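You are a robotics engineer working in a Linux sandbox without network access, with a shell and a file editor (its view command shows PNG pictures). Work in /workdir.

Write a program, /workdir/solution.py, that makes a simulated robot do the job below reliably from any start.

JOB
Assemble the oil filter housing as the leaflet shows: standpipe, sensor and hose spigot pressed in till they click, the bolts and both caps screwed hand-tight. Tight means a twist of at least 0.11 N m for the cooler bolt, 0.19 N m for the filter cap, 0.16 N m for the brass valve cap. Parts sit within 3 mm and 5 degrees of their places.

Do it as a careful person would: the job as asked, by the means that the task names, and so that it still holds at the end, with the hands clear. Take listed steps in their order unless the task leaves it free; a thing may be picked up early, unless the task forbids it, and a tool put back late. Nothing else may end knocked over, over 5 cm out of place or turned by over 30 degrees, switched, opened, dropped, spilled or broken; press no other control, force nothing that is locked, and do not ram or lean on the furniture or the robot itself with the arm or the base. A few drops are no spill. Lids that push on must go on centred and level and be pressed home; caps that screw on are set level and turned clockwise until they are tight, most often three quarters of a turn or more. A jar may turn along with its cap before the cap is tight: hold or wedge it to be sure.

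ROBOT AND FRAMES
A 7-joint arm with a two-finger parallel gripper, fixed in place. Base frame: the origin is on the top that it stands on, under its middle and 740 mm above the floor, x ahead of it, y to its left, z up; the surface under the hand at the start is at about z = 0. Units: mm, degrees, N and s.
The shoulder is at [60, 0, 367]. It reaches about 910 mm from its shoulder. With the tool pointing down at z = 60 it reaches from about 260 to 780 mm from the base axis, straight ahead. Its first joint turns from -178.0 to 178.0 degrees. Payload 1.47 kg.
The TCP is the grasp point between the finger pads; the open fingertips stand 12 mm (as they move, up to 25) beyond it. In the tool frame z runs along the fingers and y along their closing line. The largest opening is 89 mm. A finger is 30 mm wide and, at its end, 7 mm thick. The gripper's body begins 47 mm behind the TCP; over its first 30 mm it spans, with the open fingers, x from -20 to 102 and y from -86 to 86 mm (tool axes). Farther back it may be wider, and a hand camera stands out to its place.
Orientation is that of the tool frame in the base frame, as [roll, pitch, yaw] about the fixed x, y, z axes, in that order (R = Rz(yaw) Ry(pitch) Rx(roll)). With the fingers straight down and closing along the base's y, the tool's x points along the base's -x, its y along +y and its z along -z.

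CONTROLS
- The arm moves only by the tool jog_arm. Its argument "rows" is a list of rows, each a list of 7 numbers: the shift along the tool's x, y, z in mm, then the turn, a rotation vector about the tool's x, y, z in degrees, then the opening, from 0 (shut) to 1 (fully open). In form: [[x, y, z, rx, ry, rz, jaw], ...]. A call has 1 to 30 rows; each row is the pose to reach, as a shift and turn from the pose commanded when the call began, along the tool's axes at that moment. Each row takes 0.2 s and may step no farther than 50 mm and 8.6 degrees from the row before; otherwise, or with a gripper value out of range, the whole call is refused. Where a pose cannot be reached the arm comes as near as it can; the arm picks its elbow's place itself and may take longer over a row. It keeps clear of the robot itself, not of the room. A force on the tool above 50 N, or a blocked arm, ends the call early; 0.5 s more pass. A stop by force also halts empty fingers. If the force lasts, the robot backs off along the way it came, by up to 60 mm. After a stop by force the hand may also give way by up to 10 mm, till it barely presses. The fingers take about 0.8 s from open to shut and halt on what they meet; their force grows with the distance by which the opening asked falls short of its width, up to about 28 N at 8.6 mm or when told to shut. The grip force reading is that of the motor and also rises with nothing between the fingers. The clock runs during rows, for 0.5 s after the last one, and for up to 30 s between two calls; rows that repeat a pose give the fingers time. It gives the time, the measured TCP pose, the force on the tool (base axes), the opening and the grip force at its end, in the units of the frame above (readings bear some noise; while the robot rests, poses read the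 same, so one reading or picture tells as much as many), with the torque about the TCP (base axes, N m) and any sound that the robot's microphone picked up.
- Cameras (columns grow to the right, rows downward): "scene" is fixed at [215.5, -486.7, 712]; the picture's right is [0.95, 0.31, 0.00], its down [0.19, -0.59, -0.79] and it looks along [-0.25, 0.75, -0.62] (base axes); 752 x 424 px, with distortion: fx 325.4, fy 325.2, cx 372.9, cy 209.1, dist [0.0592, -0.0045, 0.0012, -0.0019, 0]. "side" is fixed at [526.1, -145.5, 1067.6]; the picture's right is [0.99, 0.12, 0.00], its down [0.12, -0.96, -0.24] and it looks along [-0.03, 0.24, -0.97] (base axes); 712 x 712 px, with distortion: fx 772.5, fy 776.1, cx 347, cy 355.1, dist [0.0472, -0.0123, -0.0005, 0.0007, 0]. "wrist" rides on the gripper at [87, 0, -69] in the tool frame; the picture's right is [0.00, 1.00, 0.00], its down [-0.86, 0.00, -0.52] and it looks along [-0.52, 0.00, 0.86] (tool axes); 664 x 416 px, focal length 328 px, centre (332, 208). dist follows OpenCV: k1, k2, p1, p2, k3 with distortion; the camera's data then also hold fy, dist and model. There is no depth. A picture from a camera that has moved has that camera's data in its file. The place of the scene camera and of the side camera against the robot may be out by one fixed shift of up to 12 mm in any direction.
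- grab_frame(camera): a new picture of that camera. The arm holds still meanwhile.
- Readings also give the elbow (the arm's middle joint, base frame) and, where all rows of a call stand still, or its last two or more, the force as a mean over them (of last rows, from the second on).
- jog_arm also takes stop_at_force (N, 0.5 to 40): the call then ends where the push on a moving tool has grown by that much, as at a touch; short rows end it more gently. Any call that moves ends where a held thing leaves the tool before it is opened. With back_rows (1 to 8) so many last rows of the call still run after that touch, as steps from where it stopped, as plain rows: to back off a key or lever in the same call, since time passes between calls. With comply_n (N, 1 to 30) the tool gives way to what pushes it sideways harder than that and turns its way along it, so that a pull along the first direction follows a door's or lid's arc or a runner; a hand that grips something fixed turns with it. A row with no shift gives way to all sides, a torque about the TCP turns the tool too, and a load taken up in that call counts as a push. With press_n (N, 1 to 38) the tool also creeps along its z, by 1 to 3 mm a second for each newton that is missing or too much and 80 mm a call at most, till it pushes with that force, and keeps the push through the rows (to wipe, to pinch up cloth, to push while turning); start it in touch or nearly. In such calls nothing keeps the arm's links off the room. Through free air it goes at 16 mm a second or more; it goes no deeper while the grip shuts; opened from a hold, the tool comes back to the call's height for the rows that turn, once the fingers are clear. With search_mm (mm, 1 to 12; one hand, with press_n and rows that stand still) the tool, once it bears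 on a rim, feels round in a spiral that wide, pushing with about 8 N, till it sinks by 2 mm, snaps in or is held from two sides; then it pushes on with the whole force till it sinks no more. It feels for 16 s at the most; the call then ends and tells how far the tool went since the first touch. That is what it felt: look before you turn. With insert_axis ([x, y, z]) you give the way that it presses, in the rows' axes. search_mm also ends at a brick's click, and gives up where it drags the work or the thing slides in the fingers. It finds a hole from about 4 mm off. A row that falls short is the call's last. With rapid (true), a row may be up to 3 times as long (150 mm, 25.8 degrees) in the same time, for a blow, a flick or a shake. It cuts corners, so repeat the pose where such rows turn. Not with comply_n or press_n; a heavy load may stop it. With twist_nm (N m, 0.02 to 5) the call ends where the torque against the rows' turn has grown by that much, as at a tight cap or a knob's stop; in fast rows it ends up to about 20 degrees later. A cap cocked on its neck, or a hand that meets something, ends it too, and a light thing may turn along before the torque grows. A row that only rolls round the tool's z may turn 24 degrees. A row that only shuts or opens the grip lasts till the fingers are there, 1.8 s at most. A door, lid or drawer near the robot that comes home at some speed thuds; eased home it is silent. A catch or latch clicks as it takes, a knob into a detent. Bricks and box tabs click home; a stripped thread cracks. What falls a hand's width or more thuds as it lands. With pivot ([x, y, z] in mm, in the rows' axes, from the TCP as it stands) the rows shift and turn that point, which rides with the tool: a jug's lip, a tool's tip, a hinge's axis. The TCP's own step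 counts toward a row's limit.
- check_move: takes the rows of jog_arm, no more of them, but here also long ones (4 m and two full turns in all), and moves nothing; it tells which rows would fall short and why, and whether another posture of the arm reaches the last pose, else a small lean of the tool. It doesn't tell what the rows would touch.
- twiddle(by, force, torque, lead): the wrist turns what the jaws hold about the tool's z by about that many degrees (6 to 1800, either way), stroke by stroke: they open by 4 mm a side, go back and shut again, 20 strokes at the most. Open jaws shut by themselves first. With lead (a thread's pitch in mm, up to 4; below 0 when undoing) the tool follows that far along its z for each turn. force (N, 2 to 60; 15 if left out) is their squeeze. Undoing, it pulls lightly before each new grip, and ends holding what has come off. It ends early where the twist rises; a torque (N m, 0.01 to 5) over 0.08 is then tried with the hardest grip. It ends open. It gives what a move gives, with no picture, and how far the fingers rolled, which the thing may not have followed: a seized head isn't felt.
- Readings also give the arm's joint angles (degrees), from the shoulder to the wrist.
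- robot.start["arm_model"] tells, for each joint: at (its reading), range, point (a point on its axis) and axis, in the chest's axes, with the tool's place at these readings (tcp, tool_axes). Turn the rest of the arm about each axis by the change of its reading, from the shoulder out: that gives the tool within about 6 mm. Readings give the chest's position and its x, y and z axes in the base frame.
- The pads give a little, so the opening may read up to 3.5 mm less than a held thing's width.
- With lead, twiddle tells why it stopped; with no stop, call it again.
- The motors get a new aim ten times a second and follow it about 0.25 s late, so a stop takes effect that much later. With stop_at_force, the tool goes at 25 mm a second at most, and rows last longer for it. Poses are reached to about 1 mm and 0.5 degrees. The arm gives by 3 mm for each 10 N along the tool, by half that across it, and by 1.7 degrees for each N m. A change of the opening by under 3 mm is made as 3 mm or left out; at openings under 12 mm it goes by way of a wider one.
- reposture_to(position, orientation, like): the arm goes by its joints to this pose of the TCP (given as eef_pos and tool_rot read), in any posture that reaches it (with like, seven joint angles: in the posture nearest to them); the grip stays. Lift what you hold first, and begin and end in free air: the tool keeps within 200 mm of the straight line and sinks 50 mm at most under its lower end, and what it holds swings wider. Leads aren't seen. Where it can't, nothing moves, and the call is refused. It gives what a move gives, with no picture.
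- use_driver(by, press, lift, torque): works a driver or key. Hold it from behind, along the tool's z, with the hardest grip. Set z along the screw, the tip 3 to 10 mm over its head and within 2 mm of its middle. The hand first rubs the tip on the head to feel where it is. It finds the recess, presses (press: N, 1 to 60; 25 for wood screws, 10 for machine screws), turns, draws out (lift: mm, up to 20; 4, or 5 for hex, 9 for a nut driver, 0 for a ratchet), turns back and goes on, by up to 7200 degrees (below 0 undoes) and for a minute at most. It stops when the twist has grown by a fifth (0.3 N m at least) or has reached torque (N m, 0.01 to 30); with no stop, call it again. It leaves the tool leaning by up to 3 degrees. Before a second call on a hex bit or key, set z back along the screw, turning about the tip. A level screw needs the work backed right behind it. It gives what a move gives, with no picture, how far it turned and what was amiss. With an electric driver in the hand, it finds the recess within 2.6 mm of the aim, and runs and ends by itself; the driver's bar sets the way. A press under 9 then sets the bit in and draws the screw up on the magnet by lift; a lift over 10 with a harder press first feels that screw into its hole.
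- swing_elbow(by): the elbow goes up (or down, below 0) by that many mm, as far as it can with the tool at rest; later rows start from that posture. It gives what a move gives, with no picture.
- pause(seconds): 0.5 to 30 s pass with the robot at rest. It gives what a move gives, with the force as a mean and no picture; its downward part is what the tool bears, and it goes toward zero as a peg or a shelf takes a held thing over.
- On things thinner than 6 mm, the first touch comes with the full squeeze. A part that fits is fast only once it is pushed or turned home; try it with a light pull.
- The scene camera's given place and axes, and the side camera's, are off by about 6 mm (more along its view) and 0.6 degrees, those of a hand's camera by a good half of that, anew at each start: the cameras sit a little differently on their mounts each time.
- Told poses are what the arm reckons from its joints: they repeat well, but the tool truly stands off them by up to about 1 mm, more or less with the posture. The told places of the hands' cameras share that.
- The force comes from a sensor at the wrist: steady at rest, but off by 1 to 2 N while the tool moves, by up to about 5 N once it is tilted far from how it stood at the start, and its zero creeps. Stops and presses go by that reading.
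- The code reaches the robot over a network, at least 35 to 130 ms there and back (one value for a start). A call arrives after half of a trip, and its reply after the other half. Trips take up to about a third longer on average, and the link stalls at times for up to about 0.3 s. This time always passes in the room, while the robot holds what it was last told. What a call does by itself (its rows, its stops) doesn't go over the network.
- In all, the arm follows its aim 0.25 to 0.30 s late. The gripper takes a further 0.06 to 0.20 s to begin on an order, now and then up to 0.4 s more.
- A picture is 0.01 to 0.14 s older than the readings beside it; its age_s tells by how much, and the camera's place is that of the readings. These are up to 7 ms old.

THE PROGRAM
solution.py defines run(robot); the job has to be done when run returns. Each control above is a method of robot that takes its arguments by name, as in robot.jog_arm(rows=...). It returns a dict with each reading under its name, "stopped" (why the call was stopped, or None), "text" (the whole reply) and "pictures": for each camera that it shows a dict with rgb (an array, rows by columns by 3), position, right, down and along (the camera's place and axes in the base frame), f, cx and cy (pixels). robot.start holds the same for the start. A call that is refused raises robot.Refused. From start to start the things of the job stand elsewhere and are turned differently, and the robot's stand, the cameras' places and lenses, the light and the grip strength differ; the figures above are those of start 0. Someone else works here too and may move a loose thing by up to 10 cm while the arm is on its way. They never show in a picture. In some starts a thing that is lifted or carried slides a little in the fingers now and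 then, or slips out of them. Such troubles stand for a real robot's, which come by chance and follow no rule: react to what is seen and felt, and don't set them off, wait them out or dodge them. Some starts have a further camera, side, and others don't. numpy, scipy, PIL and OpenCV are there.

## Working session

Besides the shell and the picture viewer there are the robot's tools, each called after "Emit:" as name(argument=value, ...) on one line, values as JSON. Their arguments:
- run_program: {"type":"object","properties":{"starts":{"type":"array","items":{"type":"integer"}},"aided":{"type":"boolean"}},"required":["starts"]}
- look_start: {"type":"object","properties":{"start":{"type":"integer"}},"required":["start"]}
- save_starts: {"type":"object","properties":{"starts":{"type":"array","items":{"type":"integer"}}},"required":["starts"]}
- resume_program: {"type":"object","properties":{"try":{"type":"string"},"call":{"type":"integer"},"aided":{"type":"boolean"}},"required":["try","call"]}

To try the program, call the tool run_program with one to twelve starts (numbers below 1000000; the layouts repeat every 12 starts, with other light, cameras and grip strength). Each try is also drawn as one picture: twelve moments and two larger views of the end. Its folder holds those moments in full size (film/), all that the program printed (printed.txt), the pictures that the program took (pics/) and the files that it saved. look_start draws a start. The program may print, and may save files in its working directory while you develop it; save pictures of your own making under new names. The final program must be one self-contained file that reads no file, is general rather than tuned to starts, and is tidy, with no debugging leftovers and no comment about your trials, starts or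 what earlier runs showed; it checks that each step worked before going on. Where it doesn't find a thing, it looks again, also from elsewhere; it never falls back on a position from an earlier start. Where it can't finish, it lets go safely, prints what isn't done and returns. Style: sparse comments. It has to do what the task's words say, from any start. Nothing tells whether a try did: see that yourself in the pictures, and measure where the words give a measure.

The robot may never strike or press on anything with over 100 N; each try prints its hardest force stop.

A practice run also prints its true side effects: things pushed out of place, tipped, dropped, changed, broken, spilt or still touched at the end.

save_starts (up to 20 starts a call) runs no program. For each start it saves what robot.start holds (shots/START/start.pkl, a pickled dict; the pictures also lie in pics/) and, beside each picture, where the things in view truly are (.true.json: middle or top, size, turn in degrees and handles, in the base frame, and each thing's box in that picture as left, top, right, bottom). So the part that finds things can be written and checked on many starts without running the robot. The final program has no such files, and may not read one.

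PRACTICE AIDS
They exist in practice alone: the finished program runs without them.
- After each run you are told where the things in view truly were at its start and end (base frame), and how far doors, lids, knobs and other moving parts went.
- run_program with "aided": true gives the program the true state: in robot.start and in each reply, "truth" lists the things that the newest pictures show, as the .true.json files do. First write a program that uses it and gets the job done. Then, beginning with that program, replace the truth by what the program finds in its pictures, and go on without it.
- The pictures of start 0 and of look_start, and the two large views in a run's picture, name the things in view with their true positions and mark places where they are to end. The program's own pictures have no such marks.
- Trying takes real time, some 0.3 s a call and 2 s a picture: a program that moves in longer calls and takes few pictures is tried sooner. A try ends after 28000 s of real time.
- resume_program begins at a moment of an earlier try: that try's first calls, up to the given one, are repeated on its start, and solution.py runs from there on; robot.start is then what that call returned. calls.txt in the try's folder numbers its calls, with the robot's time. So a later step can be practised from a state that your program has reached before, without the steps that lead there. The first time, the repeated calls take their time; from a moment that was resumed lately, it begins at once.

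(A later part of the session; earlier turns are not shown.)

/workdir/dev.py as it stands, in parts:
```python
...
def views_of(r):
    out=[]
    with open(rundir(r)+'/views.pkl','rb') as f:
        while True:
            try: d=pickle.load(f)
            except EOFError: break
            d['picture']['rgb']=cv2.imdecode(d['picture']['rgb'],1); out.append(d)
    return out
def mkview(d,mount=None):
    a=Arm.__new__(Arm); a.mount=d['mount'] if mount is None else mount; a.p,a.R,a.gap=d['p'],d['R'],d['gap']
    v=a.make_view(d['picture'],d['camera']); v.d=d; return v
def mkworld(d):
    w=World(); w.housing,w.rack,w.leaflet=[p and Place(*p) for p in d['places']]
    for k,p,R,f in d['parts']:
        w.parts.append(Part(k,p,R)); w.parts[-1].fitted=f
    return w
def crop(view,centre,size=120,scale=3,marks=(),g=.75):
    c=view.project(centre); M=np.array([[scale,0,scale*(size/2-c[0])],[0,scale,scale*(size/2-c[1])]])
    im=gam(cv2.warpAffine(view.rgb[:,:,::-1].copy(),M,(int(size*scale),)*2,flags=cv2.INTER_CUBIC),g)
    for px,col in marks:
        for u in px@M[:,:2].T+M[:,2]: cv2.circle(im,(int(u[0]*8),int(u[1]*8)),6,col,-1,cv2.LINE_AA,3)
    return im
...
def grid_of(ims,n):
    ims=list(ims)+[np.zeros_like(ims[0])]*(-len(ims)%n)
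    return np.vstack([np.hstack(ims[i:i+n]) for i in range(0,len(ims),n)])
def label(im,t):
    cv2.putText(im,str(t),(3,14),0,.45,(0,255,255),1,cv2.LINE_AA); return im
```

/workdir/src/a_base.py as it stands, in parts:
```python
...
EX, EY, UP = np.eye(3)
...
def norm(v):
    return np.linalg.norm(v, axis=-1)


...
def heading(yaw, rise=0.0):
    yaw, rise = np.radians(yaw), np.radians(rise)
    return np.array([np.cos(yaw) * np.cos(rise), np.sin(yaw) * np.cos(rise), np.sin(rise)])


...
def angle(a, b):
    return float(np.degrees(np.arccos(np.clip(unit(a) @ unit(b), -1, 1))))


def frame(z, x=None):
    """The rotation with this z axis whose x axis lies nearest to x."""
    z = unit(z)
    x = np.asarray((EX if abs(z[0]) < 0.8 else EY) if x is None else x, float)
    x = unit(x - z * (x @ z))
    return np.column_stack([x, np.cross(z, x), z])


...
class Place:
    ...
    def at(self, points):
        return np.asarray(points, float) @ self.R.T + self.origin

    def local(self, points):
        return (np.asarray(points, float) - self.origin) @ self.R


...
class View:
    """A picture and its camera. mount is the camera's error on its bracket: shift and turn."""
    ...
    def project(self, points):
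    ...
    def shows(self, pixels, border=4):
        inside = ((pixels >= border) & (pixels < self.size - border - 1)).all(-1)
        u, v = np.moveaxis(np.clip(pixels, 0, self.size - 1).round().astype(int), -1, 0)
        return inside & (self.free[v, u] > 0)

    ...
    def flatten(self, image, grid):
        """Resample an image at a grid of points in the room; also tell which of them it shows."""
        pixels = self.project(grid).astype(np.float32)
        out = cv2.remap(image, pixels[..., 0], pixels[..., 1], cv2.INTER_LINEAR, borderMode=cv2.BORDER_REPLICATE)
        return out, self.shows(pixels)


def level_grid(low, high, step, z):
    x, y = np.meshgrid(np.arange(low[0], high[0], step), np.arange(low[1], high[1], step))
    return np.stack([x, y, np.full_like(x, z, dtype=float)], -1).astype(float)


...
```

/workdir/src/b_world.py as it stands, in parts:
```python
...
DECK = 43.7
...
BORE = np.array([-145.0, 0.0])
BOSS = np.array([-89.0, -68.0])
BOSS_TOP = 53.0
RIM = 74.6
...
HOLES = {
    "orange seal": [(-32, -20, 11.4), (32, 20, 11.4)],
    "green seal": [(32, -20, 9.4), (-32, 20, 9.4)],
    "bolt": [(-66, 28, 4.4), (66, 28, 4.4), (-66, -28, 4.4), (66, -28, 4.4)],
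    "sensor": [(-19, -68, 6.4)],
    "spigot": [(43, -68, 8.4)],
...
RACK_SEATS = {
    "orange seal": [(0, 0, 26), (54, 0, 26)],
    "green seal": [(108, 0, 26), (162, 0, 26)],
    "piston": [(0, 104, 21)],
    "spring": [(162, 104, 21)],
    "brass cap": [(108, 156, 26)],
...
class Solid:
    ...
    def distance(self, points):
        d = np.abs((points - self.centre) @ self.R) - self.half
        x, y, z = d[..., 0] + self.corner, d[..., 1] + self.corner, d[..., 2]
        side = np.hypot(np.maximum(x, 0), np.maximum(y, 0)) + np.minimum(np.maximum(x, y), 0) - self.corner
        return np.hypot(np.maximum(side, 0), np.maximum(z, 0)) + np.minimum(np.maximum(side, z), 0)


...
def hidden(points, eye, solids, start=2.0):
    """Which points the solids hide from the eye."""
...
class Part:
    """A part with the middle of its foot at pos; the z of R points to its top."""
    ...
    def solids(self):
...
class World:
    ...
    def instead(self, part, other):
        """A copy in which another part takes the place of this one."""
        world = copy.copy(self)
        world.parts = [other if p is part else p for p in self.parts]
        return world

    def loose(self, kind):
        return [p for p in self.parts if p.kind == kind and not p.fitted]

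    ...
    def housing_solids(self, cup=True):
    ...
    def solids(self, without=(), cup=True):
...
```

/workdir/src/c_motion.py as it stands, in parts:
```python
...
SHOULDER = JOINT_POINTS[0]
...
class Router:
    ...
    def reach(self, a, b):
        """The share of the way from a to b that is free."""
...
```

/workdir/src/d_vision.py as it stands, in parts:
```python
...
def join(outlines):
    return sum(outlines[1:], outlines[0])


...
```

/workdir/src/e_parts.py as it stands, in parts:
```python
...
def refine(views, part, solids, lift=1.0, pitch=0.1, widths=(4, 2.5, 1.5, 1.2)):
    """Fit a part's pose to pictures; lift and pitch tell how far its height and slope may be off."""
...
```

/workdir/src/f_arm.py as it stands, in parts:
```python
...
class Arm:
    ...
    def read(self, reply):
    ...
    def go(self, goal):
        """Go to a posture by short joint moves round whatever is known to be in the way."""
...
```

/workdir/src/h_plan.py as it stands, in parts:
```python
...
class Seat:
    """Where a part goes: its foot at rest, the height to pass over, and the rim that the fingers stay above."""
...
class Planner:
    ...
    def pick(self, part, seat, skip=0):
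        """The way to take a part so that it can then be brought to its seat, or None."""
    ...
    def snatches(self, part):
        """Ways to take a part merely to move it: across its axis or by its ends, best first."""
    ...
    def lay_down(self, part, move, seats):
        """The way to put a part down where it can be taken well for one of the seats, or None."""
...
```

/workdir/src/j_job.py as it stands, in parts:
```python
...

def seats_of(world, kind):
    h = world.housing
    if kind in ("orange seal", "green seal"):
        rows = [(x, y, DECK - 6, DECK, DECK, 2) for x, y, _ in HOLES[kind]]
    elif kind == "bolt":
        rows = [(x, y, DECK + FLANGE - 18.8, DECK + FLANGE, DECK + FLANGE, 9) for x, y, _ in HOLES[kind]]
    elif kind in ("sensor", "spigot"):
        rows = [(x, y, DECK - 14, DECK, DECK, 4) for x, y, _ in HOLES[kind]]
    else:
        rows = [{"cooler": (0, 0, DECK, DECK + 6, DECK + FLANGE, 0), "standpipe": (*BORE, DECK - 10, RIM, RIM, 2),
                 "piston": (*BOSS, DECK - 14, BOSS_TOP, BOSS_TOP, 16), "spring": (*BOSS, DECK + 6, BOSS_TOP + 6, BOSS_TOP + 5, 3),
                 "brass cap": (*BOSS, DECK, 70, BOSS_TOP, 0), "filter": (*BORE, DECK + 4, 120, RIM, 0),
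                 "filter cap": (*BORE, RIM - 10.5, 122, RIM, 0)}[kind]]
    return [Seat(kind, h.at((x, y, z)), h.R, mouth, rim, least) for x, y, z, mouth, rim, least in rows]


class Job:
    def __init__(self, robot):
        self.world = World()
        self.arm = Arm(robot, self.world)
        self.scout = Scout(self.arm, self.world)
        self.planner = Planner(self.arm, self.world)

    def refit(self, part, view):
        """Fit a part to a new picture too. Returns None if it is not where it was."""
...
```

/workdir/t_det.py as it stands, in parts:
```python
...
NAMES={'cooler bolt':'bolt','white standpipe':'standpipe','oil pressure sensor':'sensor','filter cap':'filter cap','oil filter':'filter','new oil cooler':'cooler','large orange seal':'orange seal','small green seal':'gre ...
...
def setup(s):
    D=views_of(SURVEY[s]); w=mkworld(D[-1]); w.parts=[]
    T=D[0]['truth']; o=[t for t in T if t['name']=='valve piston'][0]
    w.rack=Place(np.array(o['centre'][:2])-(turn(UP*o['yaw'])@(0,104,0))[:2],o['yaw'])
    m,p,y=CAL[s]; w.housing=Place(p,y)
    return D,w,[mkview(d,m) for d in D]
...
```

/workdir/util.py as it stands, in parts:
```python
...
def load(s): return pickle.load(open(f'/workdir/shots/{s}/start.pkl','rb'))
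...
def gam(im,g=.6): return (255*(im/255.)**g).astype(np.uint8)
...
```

```bash
cd /workdir; cat dev.py t_plan.py t_why.py t_det.py show.py x_find.py; ls runs v | head -120 | tr '\n' ' '
```

```text
import glob,pickle,time,os,json,sys
for _f in sorted(glob.glob('/workdir/src/[a-x]*.py')): exec(compile(open(_f).read(),_f,'exec'))
from util import mosaic,gam,truth,load,rackpose
np.set_printoptions(precision=2,suppress=True,linewidth=170)
def say(*a): print(*a)
def rundir(r): return glob.glob(f'/workdir/runs/{int(r):03d}_*')[0] if str(r).isdigit() else r
def views_of(r):
    out=[]
    with open(rundir(r)+'/views.pkl','rb') as f:
        while True:
            try: d=pickle.load(f)
            except EOFError: break
            d['picture']['rgb']=cv2.imdecode(d['picture']['rgb'],1); out.append(d)
    return out
def mkview(d,mount=None):
    a=Arm.__new__(Arm); a.mount=d['mount'] if mount is None else mount; a.p,a.R,a.gap=d['p'],d['R'],d['gap']
    v=a.make_view(d['picture'],d['camera']); v.d=d; return v
def mkworld(d):
    w=World(); w.housing,w.rack,w.leaflet=[p and Place(*p) for p in d['places']]
    for k,p,R,f in d['parts']:
        w.parts.append(Part(k,p,R)); w.parts[-1].fitted=f
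    return w
def crop(view,centre,size=120,scale=3,marks=(),g=.75):
    c=view.project(centre); M=np.array([[scale,0,scale*(size/2-c[0])],[0,scale,scale*(size/2-c[1])]])
    im=gam(cv2.warpAffine(view.rgb[:,:,::-1].copy(),M,(int(size*scale),)*2,flags=cv2.INTER_CUBIC),g)
    for px,col in marks:
        for u in px@M[:,:2].T+M[:,2]: cv2.circle(im,(int(u[0]*8),int(u[1]*8)),6,col,-1,cv2.LINE_AA,3)
    return im
SURVEY={int(r.split('start')[1]):r for r in sorted(glob.glob('/workdir/runs/009_*')+glob.glob('/workdir/runs/010_*'))}
def grid_of(ims,n):
    ims=list(ims)+[np.zeros_like(ims[0])]*(-len(ims)%n)
    return np.vstack([np.hstack(ims[i:i+n]) for i in range(0,len(ims),n)])
def label(im,t):
    cv2.putText(im,str(t),(3,14),0,.45,(0,255,255),1,cv2.LINE_AA); return im
exec(open('/workdir/t_det.py').read().split("if __name__")[0])
class FakeArm: q=np.array([20,0,0,110,0,70,0.])
D=views_of(glob.glob('runs/011_start16')[0]); w=mkworld(D[-1]); pl=Planner(FakeArm,w)
w.parts.append(Part('piston',w.rack.at((0,104,21)),np.eye(3)))
for kind in ('orange seal','green seal','cooler','bolt','sensor','spigot','standpipe','piston','spring','brass cap','filter','filter cap'):
    for seat in seats_of(w,kind):
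        part=w.loose(kind)[0]; t0=time.time(); m=pl.pick(part,seat); print(kind,m is not None,round(time.time()-t0,1))
        w.parts.remove(part); seat.part.fitted=True; w.parts.append(seat.part)
def why(pl,part,seat,leans=(55,62,69,76,83,90,98,-25,-35,-45,-55)):
    w=pl.world; solids=w.solids([part]); free=seat.rim+1.2-seat.part.pos[2]
    floor=w.floor(part.pos+part.axis*np.mean(GRIPPED[part.kind][:2]))
    lying=abs(part.axis[2])<.7
    if lying: part.R=frame(part.axis,UP)
    spins=(np.array([0,180])+np.array([[0],[12],[-12],[25],[-25]])).ravel() if lying else np.arange(0,360,15)
    print(part.kind,'at',w.housing.local(part.middle),'base',part.middle,'yaw',round(yaw_of(part.axis)-w.housing.yaw),'rise',round(90-angle(part.axis,UP)),'floor',floor)
    for lean in leans:
        G=grips(part,floor,(free-seat.least,free),[lean]); row=[]
        for g in G[:7]:
            p,R=g.tool_poses(part,spins); room=hand_clearance(p,R,hand_balls(g.width+6),solids); a=room>.7
            b=np.isfinite(pose_costs(p[a],R[a],solids)).sum() if a.any() else 0
            p,R,c=pl.placings(g,seat,solids,np.arange(0,360,15)); c=np.isfinite(c); d=np.isfinite(pose_costs(p[c],R[c],solids)).sum() if c.any() else 0
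            row.append(f'{g.cost:.1f}:{a.sum()}({room.max():.0f})/{b}|{c.sum()}/{d}')
        print('  ',lean,' '.join(row))
exec(open('/workdir/dev.py').read())
NAMES={'cooler bolt':'bolt','white standpipe':'standpipe','oil pressure sensor':'sensor','filter cap':'filter cap','oil filter':'filter','new oil cooler':'cooler','large orange seal':'orange seal','small green seal':'green seal','valve piston':'piston','valve spring':'spring','brass valve cap':'brass cap'}
CAL=pickle.load(open('/workdir/v/cal.pkl','rb'))
def setup(s):
    D=views_of(SURVEY[s]); w=mkworld(D[-1]); w.parts=[]
    T=D[0]['truth']; o=[t for t in T if t['name']=='valve piston'][0]
    w.rack=Place(np.array(o['centre'][:2])-(turn(UP*o['yaw'])@(0,104,0))[:2],o['yaw'])
    m,p,y=CAL[s]; w.housing=Place(p,y)
    return D,w,[mkview(d,m) for d in D]
def draw(v,part,size=None,px=190):
    o=outline_of(part.kind)(v,part.pos,part.R); p,_=o.seen(v,part.pos,part.R)
    size=size or max(part.length,2*part.radius)*1.5*328/((part.middle-v.eye)@v.axes[:,2])
    return cv2.resize(crop(v,part.middle,size,px/size,[(p,(0,255,0))]),(px,px))
def main(s):
    D,w,V=setup(s); ims=[]; line=f'== {s}\n'
    for kind in SIGNS:
        t0=time.time(); C=[]
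        for i,v in list(enumerate(V))[7:]:
            if i>=15 and kind not in ('filter cap',): continue
            C+=[(c,i) for c in candidates(v,kind,w,w.housing.origin,560,most=8 if kind=='bolt' else 2)]
        C.sort(key=lambda c:-c[0].score); keep=[]
        for c,i in C:
            if all(norm(c.middle-k.middle)>max(c.length/2,c.radius*2) for k,_ in keep): keep.append((c,i))
        T=[np.array(t['centre']) for t in D[10]['truth'] if NAMES.get(t['name'])==kind]
        n=max(len(T),1)
        line+=f'{kind}: '+' '.join(f'{c.score:.2f}/{int(min([norm(c.middle-t) for t in T]+[999]))}' for c,i in keep[:n+1])+'; '
        for c,i in keep[:n]: w.parts.append(c)
    pickle.dump([(p.kind,p.pos,p.R,p.score) for p in w.parts],open(f'v/det{s}.pkl','wb'))
    return line
if __name__=='__main__':
    from multiprocessing import Pool
    cv2.setNumThreads(1)
    for l in Pool(2).imap(main,[int(a) for a in sys.argv[1:]] or sorted(SURVEY)): print(l)
exec(open('/workdir/dev.py').read())
D=views_of(sys.argv[1]); want=[int(a) for a in sys.argv[2:]]
ims=[]
for d in D:
    if want and d['call'] not in want: continue
    v=mkview(d); im=gam(v.rgb[:,:,::-1].copy(),.7)
    if d['load']:
        k,p,R=d['load']; pos=d['p']+d['R']@p; R=d['R']@R
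        px,_=outline_of(k)(v,pos,R).seen(v,pos,R)
        for u in px: cv2.circle(im,(int(u[0]),int(u[1])),0,(0,255,0),-1)
    ims.append(label(im,d['call']))
cv2.imwrite('/tmp/s.png',grid_of(ims,2))
NAMES={'cooler bolt':'bolt','white standpipe':'standpipe','oil pressure sensor':'sensor','filter cap':'filter cap','oil filter':'filter','new oil cooler':'cooler','large orange seal':'orange seal','small green seal':'green seal','valve piston':'piston','valve spring':'spring','brass valve cap':'brass cap'}
def run(robot):
    world=World(); arm=Arm(robot,world); scout=Scout(arm,world)
    t0=time.process_time()
    views=scout.find_station()
    ok=scout.survey(list(NEEDED),views)
    say('ok',ok,scout.missing(NEEDED),'views',len(KEPT),'cpu',round(time.process_time()-t0))
    arm.view()
    T=robot.start['truth']
    say([(p.kind,round(min(norm(p.middle-t['centre']) for t in T if NAMES.get(t['name'])==p.kind))) for p in world.parts if p.kind!='spigot'])
runs: 002_start0 003_start0 004_start0 006_start0 007_start0 008_start13 008_start20 009_start13 009_start20 010_start12 010_start14 010_start15 010_start16 010_start17 010_start18 010_start19 010_start21 010_start22 010_start23 011_start16 011_start19 012_start24 012_start25 012_start26 012_start27 012_start28 012_start29 012_start30 012_start31 012_start32 012_start33 012_start34 012_start35 013_start17 014_start17 015_start17 016_start17 017_start17 018_start17 019_start17 020_start17 021_start17 022_start17 023_start17  v: a.png b.png cal.pkl cal0.pkl det12.pkl det13.pkl det14.pkl det15.pkl det16.pkl det17.pkl det18.pkl det19.pkl det20.pkl det21.pkl det22.pkl det23.pkl hous.pkl leaf0.png leaf1.png leaf2.png scene0.png scene1.png side0.png side1.png wrist0.png wrist1.png 
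```

```bash
cd /workdir && export OMP_NUM_THREADS=1 && cat > t_worlds.py <<'EOF'
exec(open('/workdir/t_det.py').read().split("if __name__")[0])
out={}
for L in range(12):
    D=views_of(glob.glob(f'runs/012_start{24+L}')[0]); w=mkworld(D[-1])
    T=json.load(open(glob.glob(f'shots/{L}/pics/*side*.true.json')[0])) if False else None
    det=[Part(k,p,R) for k,p,R,s in pickle.load(open(f'v/det{12+L}.pkl','rb'))]
    T={}
    for f in glob.glob(f'shots/{L}/**/*.true.json',recursive=True):
        j=json.load(open(f)); j=j if isinstance(j,list) else j.get('things',j)
        for t in j: T[(t['name'],tuple(t['centre']))]=t
    parts=[]; line=[]
    for (name,c),t in T.items():
        k=NAMES.get(name)
        if not k: continue
        c=np.array(c,float)
        if k in RACK_SEATS:
            seat=min(RACK_SEATS[k],key=lambda s:norm((w.rack.at(s)-c)[:2])); parts.append(Part(k,w.rack.at(seat),np.eye(3))); continue
        C=[p for p in w.parts if p.kind==k and norm(p.middle-c)<6]+[p for p in det if p.kind==k and norm(p.middle-c)<6]
        if C: parts.append(C[0])
        else: line.append(f'MISSING {k} {c} {t.get("tilt")} {t.get("foot_top_z")} {t.get("size")}')
    sp=[p for p in w.parts+det if p.kind=='spigot']
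    parts.append(sp[0]); line.append(f'spigot d {[round(norm(sp[0].middle-s.middle)) for s in sp]}')
    w.parts=parts
    print(L,len(parts),line,w.leaflet is not None)
    out[L]=dict(places=[(x.origin,x.yaw) for x in (w.housing,w.rack,w.leaflet)],parts=[(p.kind,p.pos,p.R,False) for p in parts])
pickle.dump(out,open('v/worlds.pkl','wb'))
EOF
python3 t_worlds.py
```

```text
0 17 ['spigot d [0, 2]'] True
1 17 ['spigot d [0, 1]'] True
2 17 ['spigot d [0, 3]'] True
3 17 ['spigot d [0, 2]'] True
4 16 ['MISSING bolt [480. 293.  17.] 90 [8.0, 25.0] [17.0, 17.0, 30.0]', 'spigot d [0, 134]'] True
5 17 ['spigot d [0, 2]'] True
6 17 ['spigot d [0, 1]'] True
7 17 ['spigot d [0, 256]'] True
8 17 ['spigot d [0, 2]'] True
9 16 ['MISSING bolt [607. 546.   9.] 90 [0.0, 17.0] [17.0, 17.0, 30.0]', 'spigot d [0, 235]'] FalseTraceback (most recent call last):
  File "/workdir/t_worlds.py", line 25, in <module>
    out[L]=dict(places=[(x.origin,x.yaw) for x in (w.housing,w.rack,w.leaflet)],parts=[(p.kind,p.pos,p.R,False) for p in parts])
                         ^^^^^^^^
AttributeError: 'NoneType' object has no attribute 'origin'
```

```bash
cd /workdir && export OMP_NUM_THREADS=1 && cat > /tmp/a.py <<'EOF'
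exec(open('/workdir/t_det.py').read().split("if __name__")[0])
ims=[]
for L,c in ((4,(480,293,17)),(9,(607,546,9)),(11,None)):
    D,w,V=setup(12+L)
    D2=views_of(glob.glob(f'runs/012_start{24+L}')[0]); V2=[mkview(d) for d in D2]
    print(L,'leaf',w.leaflet is not None,[ (w.housing.local(t['centre']).round().tolist()) for t in D[0]['truth'] if t['name']=='cooler bolt'])
    if c is None: c=min([t['centre'] for t in D[0]['truth'] if t['name']=='cooler bolt'],key=lambda c:norm(w.housing.local(c)-(-145,0,0)))
    c=np.array(c,float)
    vs=[v for v in V+V2 if v.d['camera']=='wrist' and v.shows(v.project(c)) and not hidden(c[None]+UP*3,v.eye,w.housing_solids())[0]]
    vs.sort(key=lambda v:norm(v.eye-c))
    row=[label(crop(v,c,100,2.4),f"{L} {norm(v.eye-c):.0f}") for v in vs[:5]]
    ims+=row+[np.zeros((240,240,3),np.uint8)]*(5-len(row))
cv2.imwrite('/tmp/s.png',grid_of(ims,5))
EOF
python3 /tmp/a.py; grep -h leaflet runs/012_*/printed.txt | tr '\n' ' '
```

```text
4 leaf True [[25.0, 59.0, 17.0], [115.0, -248.0, 9.0], [205.0, 206.0, 9.0], [381.0, -5.0, 9.0]]
9 leaf True [[-65.0, -112.0, 9.0], [202.0, 260.0, 9.0], [312.0, -149.0, 9.0], [-24.0, 127.0, 9.0]]
11 leaf True [[-136.0, -49.0, 17.0], [360.0, -106.0, 9.0], [-30.0, 80.0, 9.0], [246.0, 123.0, 9.0]]
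leaflet score 0.7 leaflet score 0.73 leaflet score 0.65 leaflet score 0.68 leaflet score 0.62 leaflet score 0.66 leaflet score 0.66 leaflet score 0.63 leaflet score 0.61 leaflet score 0.44 leaflet score 0.62 leaflet score 0.65 
```

View /tmp/s.png

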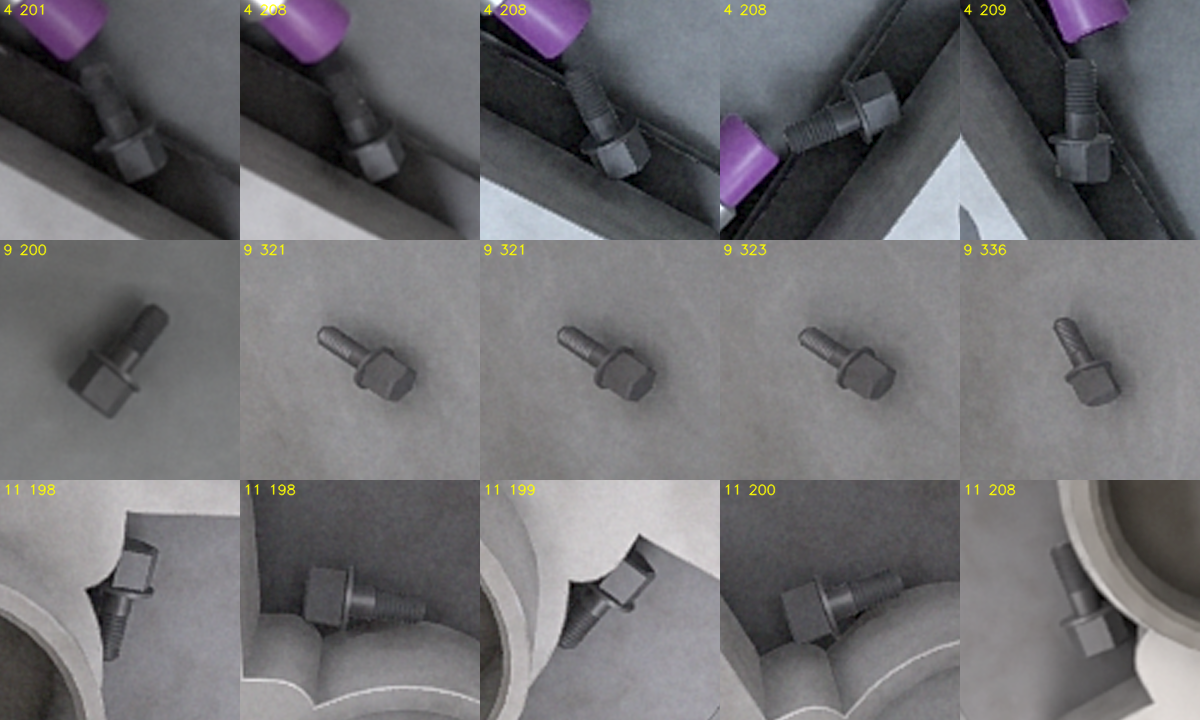

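```bash
cd /workdir && export OMP_NUM_THREADS=1 && python3 - <<'EOF'
s=open('t_worlds.py').read()
s=s.replace("""        else: line.append(f'MISSING""","""        elif k=='bolt':
            D2,w2,V=setup(12+L); V=[v for v in V+[mkview(d) for d in D] if v.d['camera']=='wrist' and v.shows(v.project(c)) and not hidden(c[None]+UP*3,v.eye,w.housing_solids())[0]]
            V=sorted(V,key=lambda v:norm(v.eye-c))[:5]
            best=max((refine(V,Part(k,c-heading(y)*15,frame(heading(y),UP)),w.housing_solids(),2,8) for y in range(0,360,20)),key=lambda p:p.score)
            parts.append(best); line.append(f'refit {best.score:.2f} {best.middle-c} rise {90-angle(best.axis,UP):.0f}')
        else: line.append(f'MISSING""")
s=s.replace("    w.parts=parts\n","    w.parts=parts\n    if w.leaflet is None: w.leaflet=setup(12+L)[1].leaflet\n")
open('t_worlds.py','w').write(s)
EOF
python3 t_worlds.py
cat > t_map.py <<'EOF'
exec(open('/workdir/dev.py').read())
W=pickle.load(open('v/worlds.pkl','rb'))
def draw_map(w,lo=(-480,-290),hi=(440,300),k=.62):
    g=level_grid(lo,hi,1/k,0)[::-1]; P=w.housing.at(g.reshape(-1,3)); im=np.full((len(P),3),235,np.uint8)
    def paint(solids,col):
        for s in solids:
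            i=np.flatnonzero((np.abs(P[:,:2]-s.centre[:2])<s.reach[:2]+1).all(1)); Q=P[i].copy(); Q[:,2]=s.centre[2]
            im[i[s.distance(Q)<0]]=col if col else (max(40,200-2*(s.centre[2]+s.half[2])),)*3
    paint(w.instead(None,None).solids(w.parts),None)
    cols={'bolt':(0,0,255),'sensor':(200,0,200),'spigot':(255,0,0),'standpipe':(0,160,0),'filter cap':(0,100,160),'cooler':(200,200,0),'filter':(0,200,255)}
    for p in w.parts: paint(p.solids(),cols.get(p.kind,(0,140,255)))
    im[np.abs(norm((P-SHOULDER)[:,:2])-717)<1]=(0,0,0)
    return im.reshape(*g.shape[:2],3)
if __name__=='__main__':
    cv2.imwrite('/tmp/s.png',grid_of([label(draw_map(mkworld(W[L])),L) for L in range(12)],3))
EOF
python3 t_map.py
```

```text
0 17 ['spigot d [0, 2]'] True
1 17 ['spigot d [0, 1]'] True
2 17 ['spigot d [0, 3]'] True
3 17 ['spigot d [0, 2]'] True
4 17 ['refit 0.68 [ 0.38 -0.13 -1.77] rise 4', 'spigot d [0, 134]'] True
5 17 ['spigot d [0, 2]'] True
6 17 ['spigot d [0, 1]'] True
7 17 ['spigot d [0, 256]'] True
8 17 ['spigot d [0, 2]'] True
9 17 ['refit 0.89 [ 0.27 -0.06 -0.97] rise -0', 'spigot d [0, 235]'] True
10 17 ['spigot d [0, 2]'] True
11 17 ['refit 0.74 [-0.91  1.01 -0.33] rise 0', 'spigot d [0, 1]'] True
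```

View /tmp/s.png

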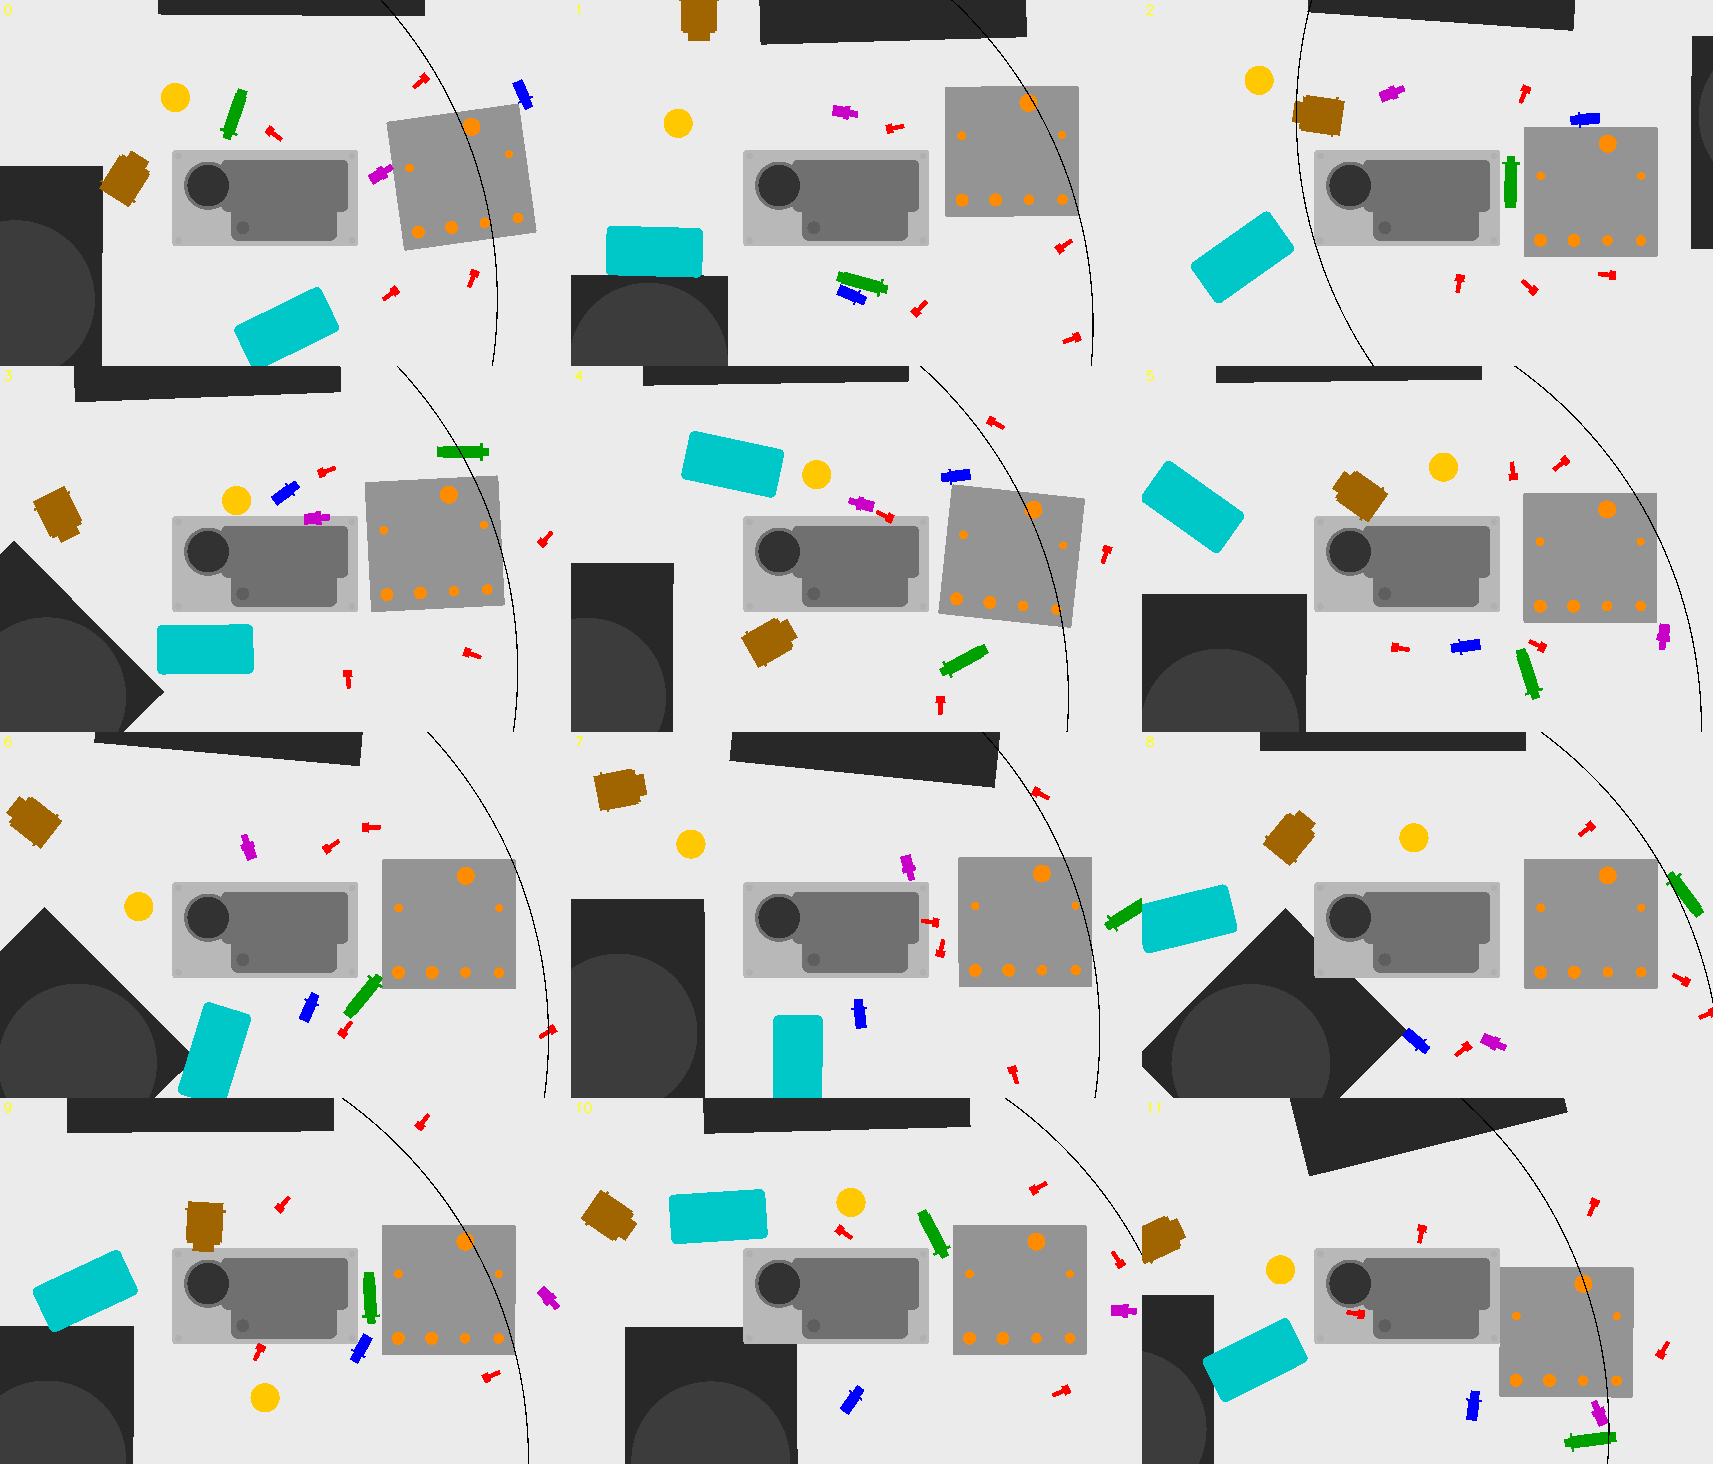

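```bash
cd /workdir && export OMP_NUM_THREADS=1 && python3 - <<'EOF'
s=open('src/j_job.py').read()
a=s.index('def seats_of'); b=s.index('class Job')
s=s[:a]+'''# Heights for each part: its foot when let go and when home, the mouth that it enters, and the rim
# that the fingers stay above; last, how far short of its rest it may be let go.
HEIGHTS = {
    "orange seal": (41, 38, DECK, DECK, 1), "green seal": (41, 38, DECK, DECK, 1),
    "cooler": (DECK, DECK, 52, 53, 0), "bolt": (44, 36, 53, 53, 3),
    "sensor": (31, 29.5, DECK, DECK, 5), "spigot": (32.5, 31, DECK, DECK, 5), "standpipe": (35.2, 34, RIM, RIM, 2),
    "piston": (44, 44, BOSS_TOP, BOSS_TOP, 4), "spring": (64, 64, 72, 64, 2), "brass cap": (50, 44, 83, BOSS_TOP, 0),
    "filter": (48, 48, 118, RIM, 0), "filter cap": (73, 64, 120, RIM, 0),
}
PLACES = {**HOLES, "cooler": [(0, 0)], "standpipe": [BORE], "filter": [BORE], "filter cap": [BORE],
          "piston": [BOSS], "spring": [BOSS], "brass cap": [BOSS]}


def seats_of(world, kind):
    h, (rest, _, mouth, rim, least) = world.housing, HEIGHTS[kind]
    return [Seat(kind, h.at((xy[0], xy[1], rest)), h.R, mouth, rim, least) for xy in PLACES[kind]]


'''+s[b:]
open('src/j_job.py','w').write(s)
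EOF
cat > t_plan.py <<'EOF'
exec(open('/workdir/dev.py').read())
W=pickle.load(open('v/worlds.pkl','rb'))
class FakeArm: q=np.array([20,0,0,110,0,70,0.])
def lean(m): return round(angle(m.grip.held.axis,-UP))
def one(L):
    w=mkworld(W[L]); pl=Planner(FakeArm,w); out=[]; T=time.process_time()
    for kind in ('orange seal','green seal','cooler','bolt','sensor','spigot','standpipe','piston','spring','brass cap','filter','filter cap'):
        seats=seats_of(w,kind); parts=w.loose(kind); row=[]
        for part in parts:
            ms=[pl.pick(part,s) for s in (seats if kind=='bolt' else seats[:1])]
            row.append('/'.join(f'{m.cost:.0f}@{lean(m)}' if m else '--' for m in ms))
        out.append(f'{kind[:3]+kind[-2:]} '+' '.join(row))
        for part,seat in zip(parts,seats):
            w.parts.remove(part); seat.part.fitted=True; seat.part.pos[2]=HEIGHTS[kind][1]; w.parts.append(seat.part)
    return f'{L} ({time.process_time()-T:.0f}s) '+' | '.join(out)
if __name__=='__main__':
    from multiprocessing import Pool
    for l in Pool(2).imap(one,[int(a) for a in sys.argv[1:]] or range(12)): print(l,flush=True)
EOF
time python3 t_plan.py
```

```text
0 (4s) oraal 4@0 4@0 | greal 3@0 4@24 | cooer 0@0 | bollt --/3@90/4@90/3@90 --/4@90/4@90/3@90 --/5@90/6@90/5@90 --/--/--/-- | senor -- | spiot -- | stape 5@90 | pison 3@0 | sprng 4@24 | braap 1@12 | filer 1@0 | filap 1@55
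1 (4s) oraal 4@0 4@0 | greal 3@0 3@0 | cooer 3@35 | bollt --/6@90/6@90/3@90 7@83/5@83/6@90/3@90 8@83/5@83/7@83/4@90 --/--/--/-- | senor 6@90 | spiot -- | stape 4@90 | pison 3@0 | sprng 3@12 | braap 1@0 | filer 1@0 | filap 1@76
2 (3s) oraal 4@0 4@0 | greal 3@0 4@0 | cooer 3@45 | bollt --/6@90/5@90/5@90 --/6@90/6@90/5@90 --/6@90/4@90/3@90 --/--/--/-- | senor 5@90 | spiot -- | stape -- | pison 3@0 | sprng 3@0 | braap 1@24 | filer 2@24 | filap 3@90
3 (5s) oraal 4@0 4@0 | greal 3@0 3@0 | cooer 1@0 | bollt --/5@83/5@90/4@90 --/5@83/4@90/3@90 --/5@83/5@90/4@90 --/--/--/-- | senor -- | spiot 7@90 | stape 5@76 | pison 3@0 | sprng 2@0 | braap 1@0 | filer 1@0 | filap 3@76
4 (4s) oraal 4@0 4@0 | greal 3@0 3@0 | cooer 0@0 | bollt --/--/--/-- --/5@83/5@90/5@90 --/--/7@90/7@90 --/--/--/-- | senor -- | spiot -- | stape 4@83 | pison 3@0 | sprng 3@12 | braap 1@12 | filer 1@0 | filap 2@76
5 (5s) oraal 4@0 4@0 | greal 3@0 3@0 | cooer 1@0 | bollt --/4@83/4@90/5@83 --/6@83/5@90/6@83 --/--/--/-- --/5@83/4@90/5@83 | senor -- | spiot 4@76 | stape 5@83 | pison 3@0 | sprng 2@0 | braap 1@0 | filer 1@0 | filap 1@55
6 (5s) oraal 4@0 4@0 | greal 3@0 3@0 | cooer 3@24 | bollt --/5@83/5@90/5@83 --/5@83/5@90/5@83 --/5@83/5@90/5@83 --/--/8@90/9@90 | senor 9@90 | spiot 4@83 | stape 5@83 | pison 4@12 | sprng 3@12 | braap 1@12 | filer 1@24 | filap 1@55
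7 (4s) oraal 4@0 4@0 | greal 3@0 3@0 | cooer 1@0 | bollt --/5@83/5@90/4@90 --/--/--/-- --/7@83/7@83/7@83 --/--/--/-- | senor -- | spiot 4@83 | stape -- | pison 3@0 | sprng 3@12 | braap 1@12 | filer 1@12 | filap 1@69
8 (5s) oraal 4@0 4@0 | greal 3@0 3@0 | cooer 1@0 | bollt --/--/--/-- --/6@83/6@90/6@90 --/7@90/6@90/6@90 --/--/--/-- | senor 6@90 | spiot -- | stape -- | pison 4@12 | sprng 3@12 | braap 1@12 | filer 2@24 | filap 3@76
9 (4s) oraal 4@0 4@0 | greal 3@0 3@0 | cooer 2@0 | bollt --/--/--/-- --/--/--/-- --/5@83/6@90/5@83 --/5@83/6@90/5@83 | senor -- | spiot -- | stape -- | pison 3@0 | sprng 3@12 | braap 0@0 | filer 1@0 | filap --
10 (4s) oraal 4@0 4@0 | greal 3@0 3@0 | cooer 0@0 | bollt --/--/--/-- --/8@90/7@90/6@90 --/6@83/6@90/5@83 --/8@90/7@90/7@90 | senor 6@83 | spiot -- | stape 7@83 | pison 4@24 | sprng 4@24 | braap 1@24 | filer 1@12 | filap 3@76
11 (4s) oraal 4@0 4@0 | greal 3@0 4@12 | cooer 1@24 | bollt --/--/--/-- --/--/--/-- --/--/--/-- --/--/--/-- | senor -- | spiot 4@76 | stape 5@98 | pison 3@0 | sprng 3@12 | braap 1@0 | filer 1@0 | filap 1@55
real	0m26.638s
user	0m51.956s
sys	0m0.301s
```

```bash
cd /workdir && export OMP_NUM_THREADS=1 && cat > t_fetch.py <<'EOF'
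exec(open('/workdir/t_plan.py').read().split("if __name__")[0])
def one(L):
    w=mkworld(W[L]); pl=Planner(FakeArm,w); out=[]; T=time.process_time()
    for kind in ('orange seal','green seal','cooler','bolt','sensor','spigot','standpipe','piston','spring','brass cap','filter','filter cap'):
        seats=seats_of(w,kind); parts=w.loose(kind)
        for part in parts:
            ms=[m.cost for m in (pl.pick(part,s) for s in seats) if m]
            if ms and min(ms)<7.5: continue
            t=time.process_time(); m=next(pl.snatches(part),None); t1=time.process_time()-t
            row=f'  {kind} {w.housing.local(part.middle).round()} '
            if m is None: row+=f'NO SNATCH {t1:.0f}s'
            else:
                d=pl.lay_down(part,m,seats)
                row+=f'snatch {m.cost:.1f} w{m.grip.width:.0f} open {m.opening:.0f} tilt {angle(m.R[:,2],-UP):.0f} {t1:.0f}s -> '+(f'{d.cost:.1f} at {w.housing.local(d.points[-1]).round()}' if d else 'NO LAY')+f' {time.process_time()-t-t1:.0f}s'
            out.append(row)
        for part,seat in zip(parts,seats):
            w.parts.remove(part); seat.part.fitted=True; seat.part.pos[2]=HEIGHTS[kind][1]; w.parts.append(seat.part)
    return f'{L} ({time.process_time()-T:.0f}s)\n'+'\n'.join(out)
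if __name__=='__main__':
    from multiprocessing import Pool
    for l in Pool(2).imap(one,[int(a) for a in sys.argv[1:]] or range(12)): print(l,flush=True)
EOF
time python3 t_fetch.py
```

```text
0 (11s)
  bolt [197. 167.   9.] snatch 1.7 w14 open 38 tilt 0 1s -> 3.2 at [   2. -242.   27.] 2s
  sensor [134.  20.  11.] snatch 1.6 w18 open 34 tilt 0 1s -> 4.6 at [  42. -233.   28.] 1s
  spigot [363. 146.  11.] NO SNATCH 1s
1 (11s)
  bolt [42. 93.  8.] snatch 1.8 w14 open 30 tilt 0 0s -> 3.2 at [ 177. -131.   30.] 3s
  spigot [ -28. -177.   11.] snatch 2.2 w50 open 74 tilt 0 1s -> 3.3 at [ 150. -228.   28.] 2s
2 (14s)
  bolt [135. 147.   9.] snatch 1.4 w14 open 30 tilt 0 1s -> 3.3 at [ 227. -241.   27.] 2s
  spigot [234. 107.  11.] snatch 3.1 w50 open 66 tilt 0 1s -> 3.1 at [ 209. -240.   28.] 3s
  standpipe [114.   6.  13.] snatch 3.0 w86 open 89 tilt 0 1s -> 3.6 at [ 198. -235.   22.] 2s
3 (14s)
  bolt [400.  21.   8.] snatch 3.4 w14 open 30 tilt 28 0s -> 3.6 at [ -38. -225.   33.] 2s
  sensor [30. 54. 19.] snatch 2.8 w44 open 60 tilt 0 3s -> 4.8 at [  59. -246.   28.] 2s
4 (15s)
  bolt [25. 58. 15.] NO SNATCH 2s
  bolt [381.  -5.   7.] snatch 4.3 w32 open 48 tilt 40 0s -> 4.5 at [ -21. -236.   33.] 2s
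  sensor [-13.  77.  11.] snatch 2.5 w44 open 68 tilt 0 1s -> 4.9 at [ -18. -235.   31.] 1s
  spigot [140. 122.  12.] snatch 1.7 w50 open 66 tilt 0 1s -> 3.6 at [ -18. -235.   28.] 2s
5 (10s)
  bolt [117. 130.   9.] snatch 1.6 w14 open 38 tilt 0 1s -> 4.4 at [-300.   96.   27.] 2s
  sensor [ 360. -138.   11.] snatch 1.7 w18 open 34 tilt 0 1s -> 5.2 at [-307.  100.   29.] 1s
6 (12s)
  bolt [ 402. -185.    7.] snatch 2.6 w32 open 48 tilt 0 0s -> 4.7 at [ 170. -229.   29.] 3s
  sensor [-81. 114.  11.] snatch 1.3 w18 open 34 tilt 0 1s -> 5.3 at [ 180. -234.   29.] 2s
7 (16s)
  bolt [277. 199.   8.] snatch 3.6 w32 open 48 tilt 15 0s -> 3.9 at [ 101. -242.   29.] 2s
  bolt [98. -7. 10.] snatch 2.8 w14 open 30 tilt 0 0s -> 3.9 at [ 118. -225.   28.] 2s
  sensor [64. 80. 11.] snatch 1.3 w18 open 34 tilt 0 1s -> 4.9 at [ 107. -232.   29.] 1s
  standpipe [418.   7.  14.] snatch 1.6 w20 open 44 tilt 15 1s -> 4.2 at [  50. -231.   33.] 2s
8 (19s)
  bolt [  36. -213.    8.] snatch 1.6 w14 open 38 tilt 0 1s -> 4.9 at [ 231. -243.   27.] 3s
  bolt [ 431. -156.    7.] snatch 1.8 w14 open 30 tilt 0 0s -> 4.9 at [ 229. -232.   30.] 3s
  spigot [ -38. -199.   11.] snatch 2.1 w18 open 42 tilt 15 1s -> 3.7 at [ 142. -238.   31.] 3s
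  standpipe [395.  38.  14.] snatch 2.2 w20 open 36 tilt 12 1s -> 4.3 at [ 154. -237.   31.] 2s
9 (23s)
  bolt [ -64. -111.    8.] snatch 4.0 w14 open 30 tilt 12 1s -> 4.7 at [  76. -241.   30.] 2s
  bolt [202. 262.   8.] snatch 2.6 w14 open 30 tilt 15 0s -> 4.7 at [  84. -236.   31.] 2s
  sensor [405. -24.  11.] snatch 2.8 w44 open 60 tilt 28 1s -> 4.9 at [  77. -234.   30.] 2s
  spigot [ 101. -105.   13.] snatch 3.2 w18 open 42 tilt 12 1s -> 3.3 at [ 100. -240.   33.] 3s
  standpipe [116. -23.  14.] snatch 3.1 w86 open 89 tilt 15 1s -> 4.2 at [ 101. -230.   20.] 2s
  filter cap [-151.   91.   31.] snatch 0.6 w58 open 74 tilt 0 1s -> 1.0 at [  53. -235.   26.] 3s
10 (11s)
  bolt [-40.  81.   9.] snatch 3.7 w32 open 48 tilt 0 0s -> 5.2 at [ 178. -240.   28.] 2s
  spigot [ -27. -187.   10.] snatch 2.2 w18 open 34 tilt 0 1s -> 4.0 at [ 218. -235.   31.] 2s
11 (18s)
  bolt [-136.  -48.   17.] NO SNATCH 3s
  bolt [ 360. -107.    8.] snatch 5.2 w14 open 30 tilt 40 0s -> 4.4 at [ -62. -196.   32.] 2s
  bolt [-31.  80.   8.] snatch 2.1 w14 open 30 tilt 0 0s -> 4.4 at [ -66. -210.   30.] 2s
  bolt [246. 123.   8.] snatch 3.5 w14 open 30 tilt 28 0s -> 4.4 at [ -63. -203.   33.] 2s
  sensor [ 256. -209.   11.] snatch 1.3 w18 open 34 tilt 0 1s -> 4.8 at [ -85. -238.   29.] 1s
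real	1m35.844s
user	2m51.239s
sys	0m2.474s
```

```bash
cd /workdir && export OMP_NUM_THREADS=1 && cat > /tmp/a.py <<'EOF'
exec(open('/workdir/dev.py').read())
W=pickle.load(open('v/worlds.pkl','rb')); ims=[]
for L in (0,2,3,8):
    w=mkworld(W[L]); st=pickle.load(open(f'shots/{L}/start.pkl','rb')); v=View(st['pictures']['scene'])
    g=w.housing.at(level_grid((-1000,-800),(1000,600),3,0)[::-1].reshape(-1,3)).reshape(467,667,3)
    im,seen=v.flatten(gam(v.rgb[:,:,::-1].copy(),.7),g); im[~seen]=0
    for y in (-200,-300,-400): cv2.line(im,(0,int((600-y)/3)),(666,int((600-y)/3)),(0,255,255),1)
    for x in (-600,600): cv2.line(im,(int((x+1000)/3),0),(int((x+1000)/3),466),(0,255,255),1)
    ims.append(label(im,L))
cv2.imwrite('/tmp/s.png',grid_of(ims,2))
EOF
python3 /tmp/a.py
```

```text
(no output)
```

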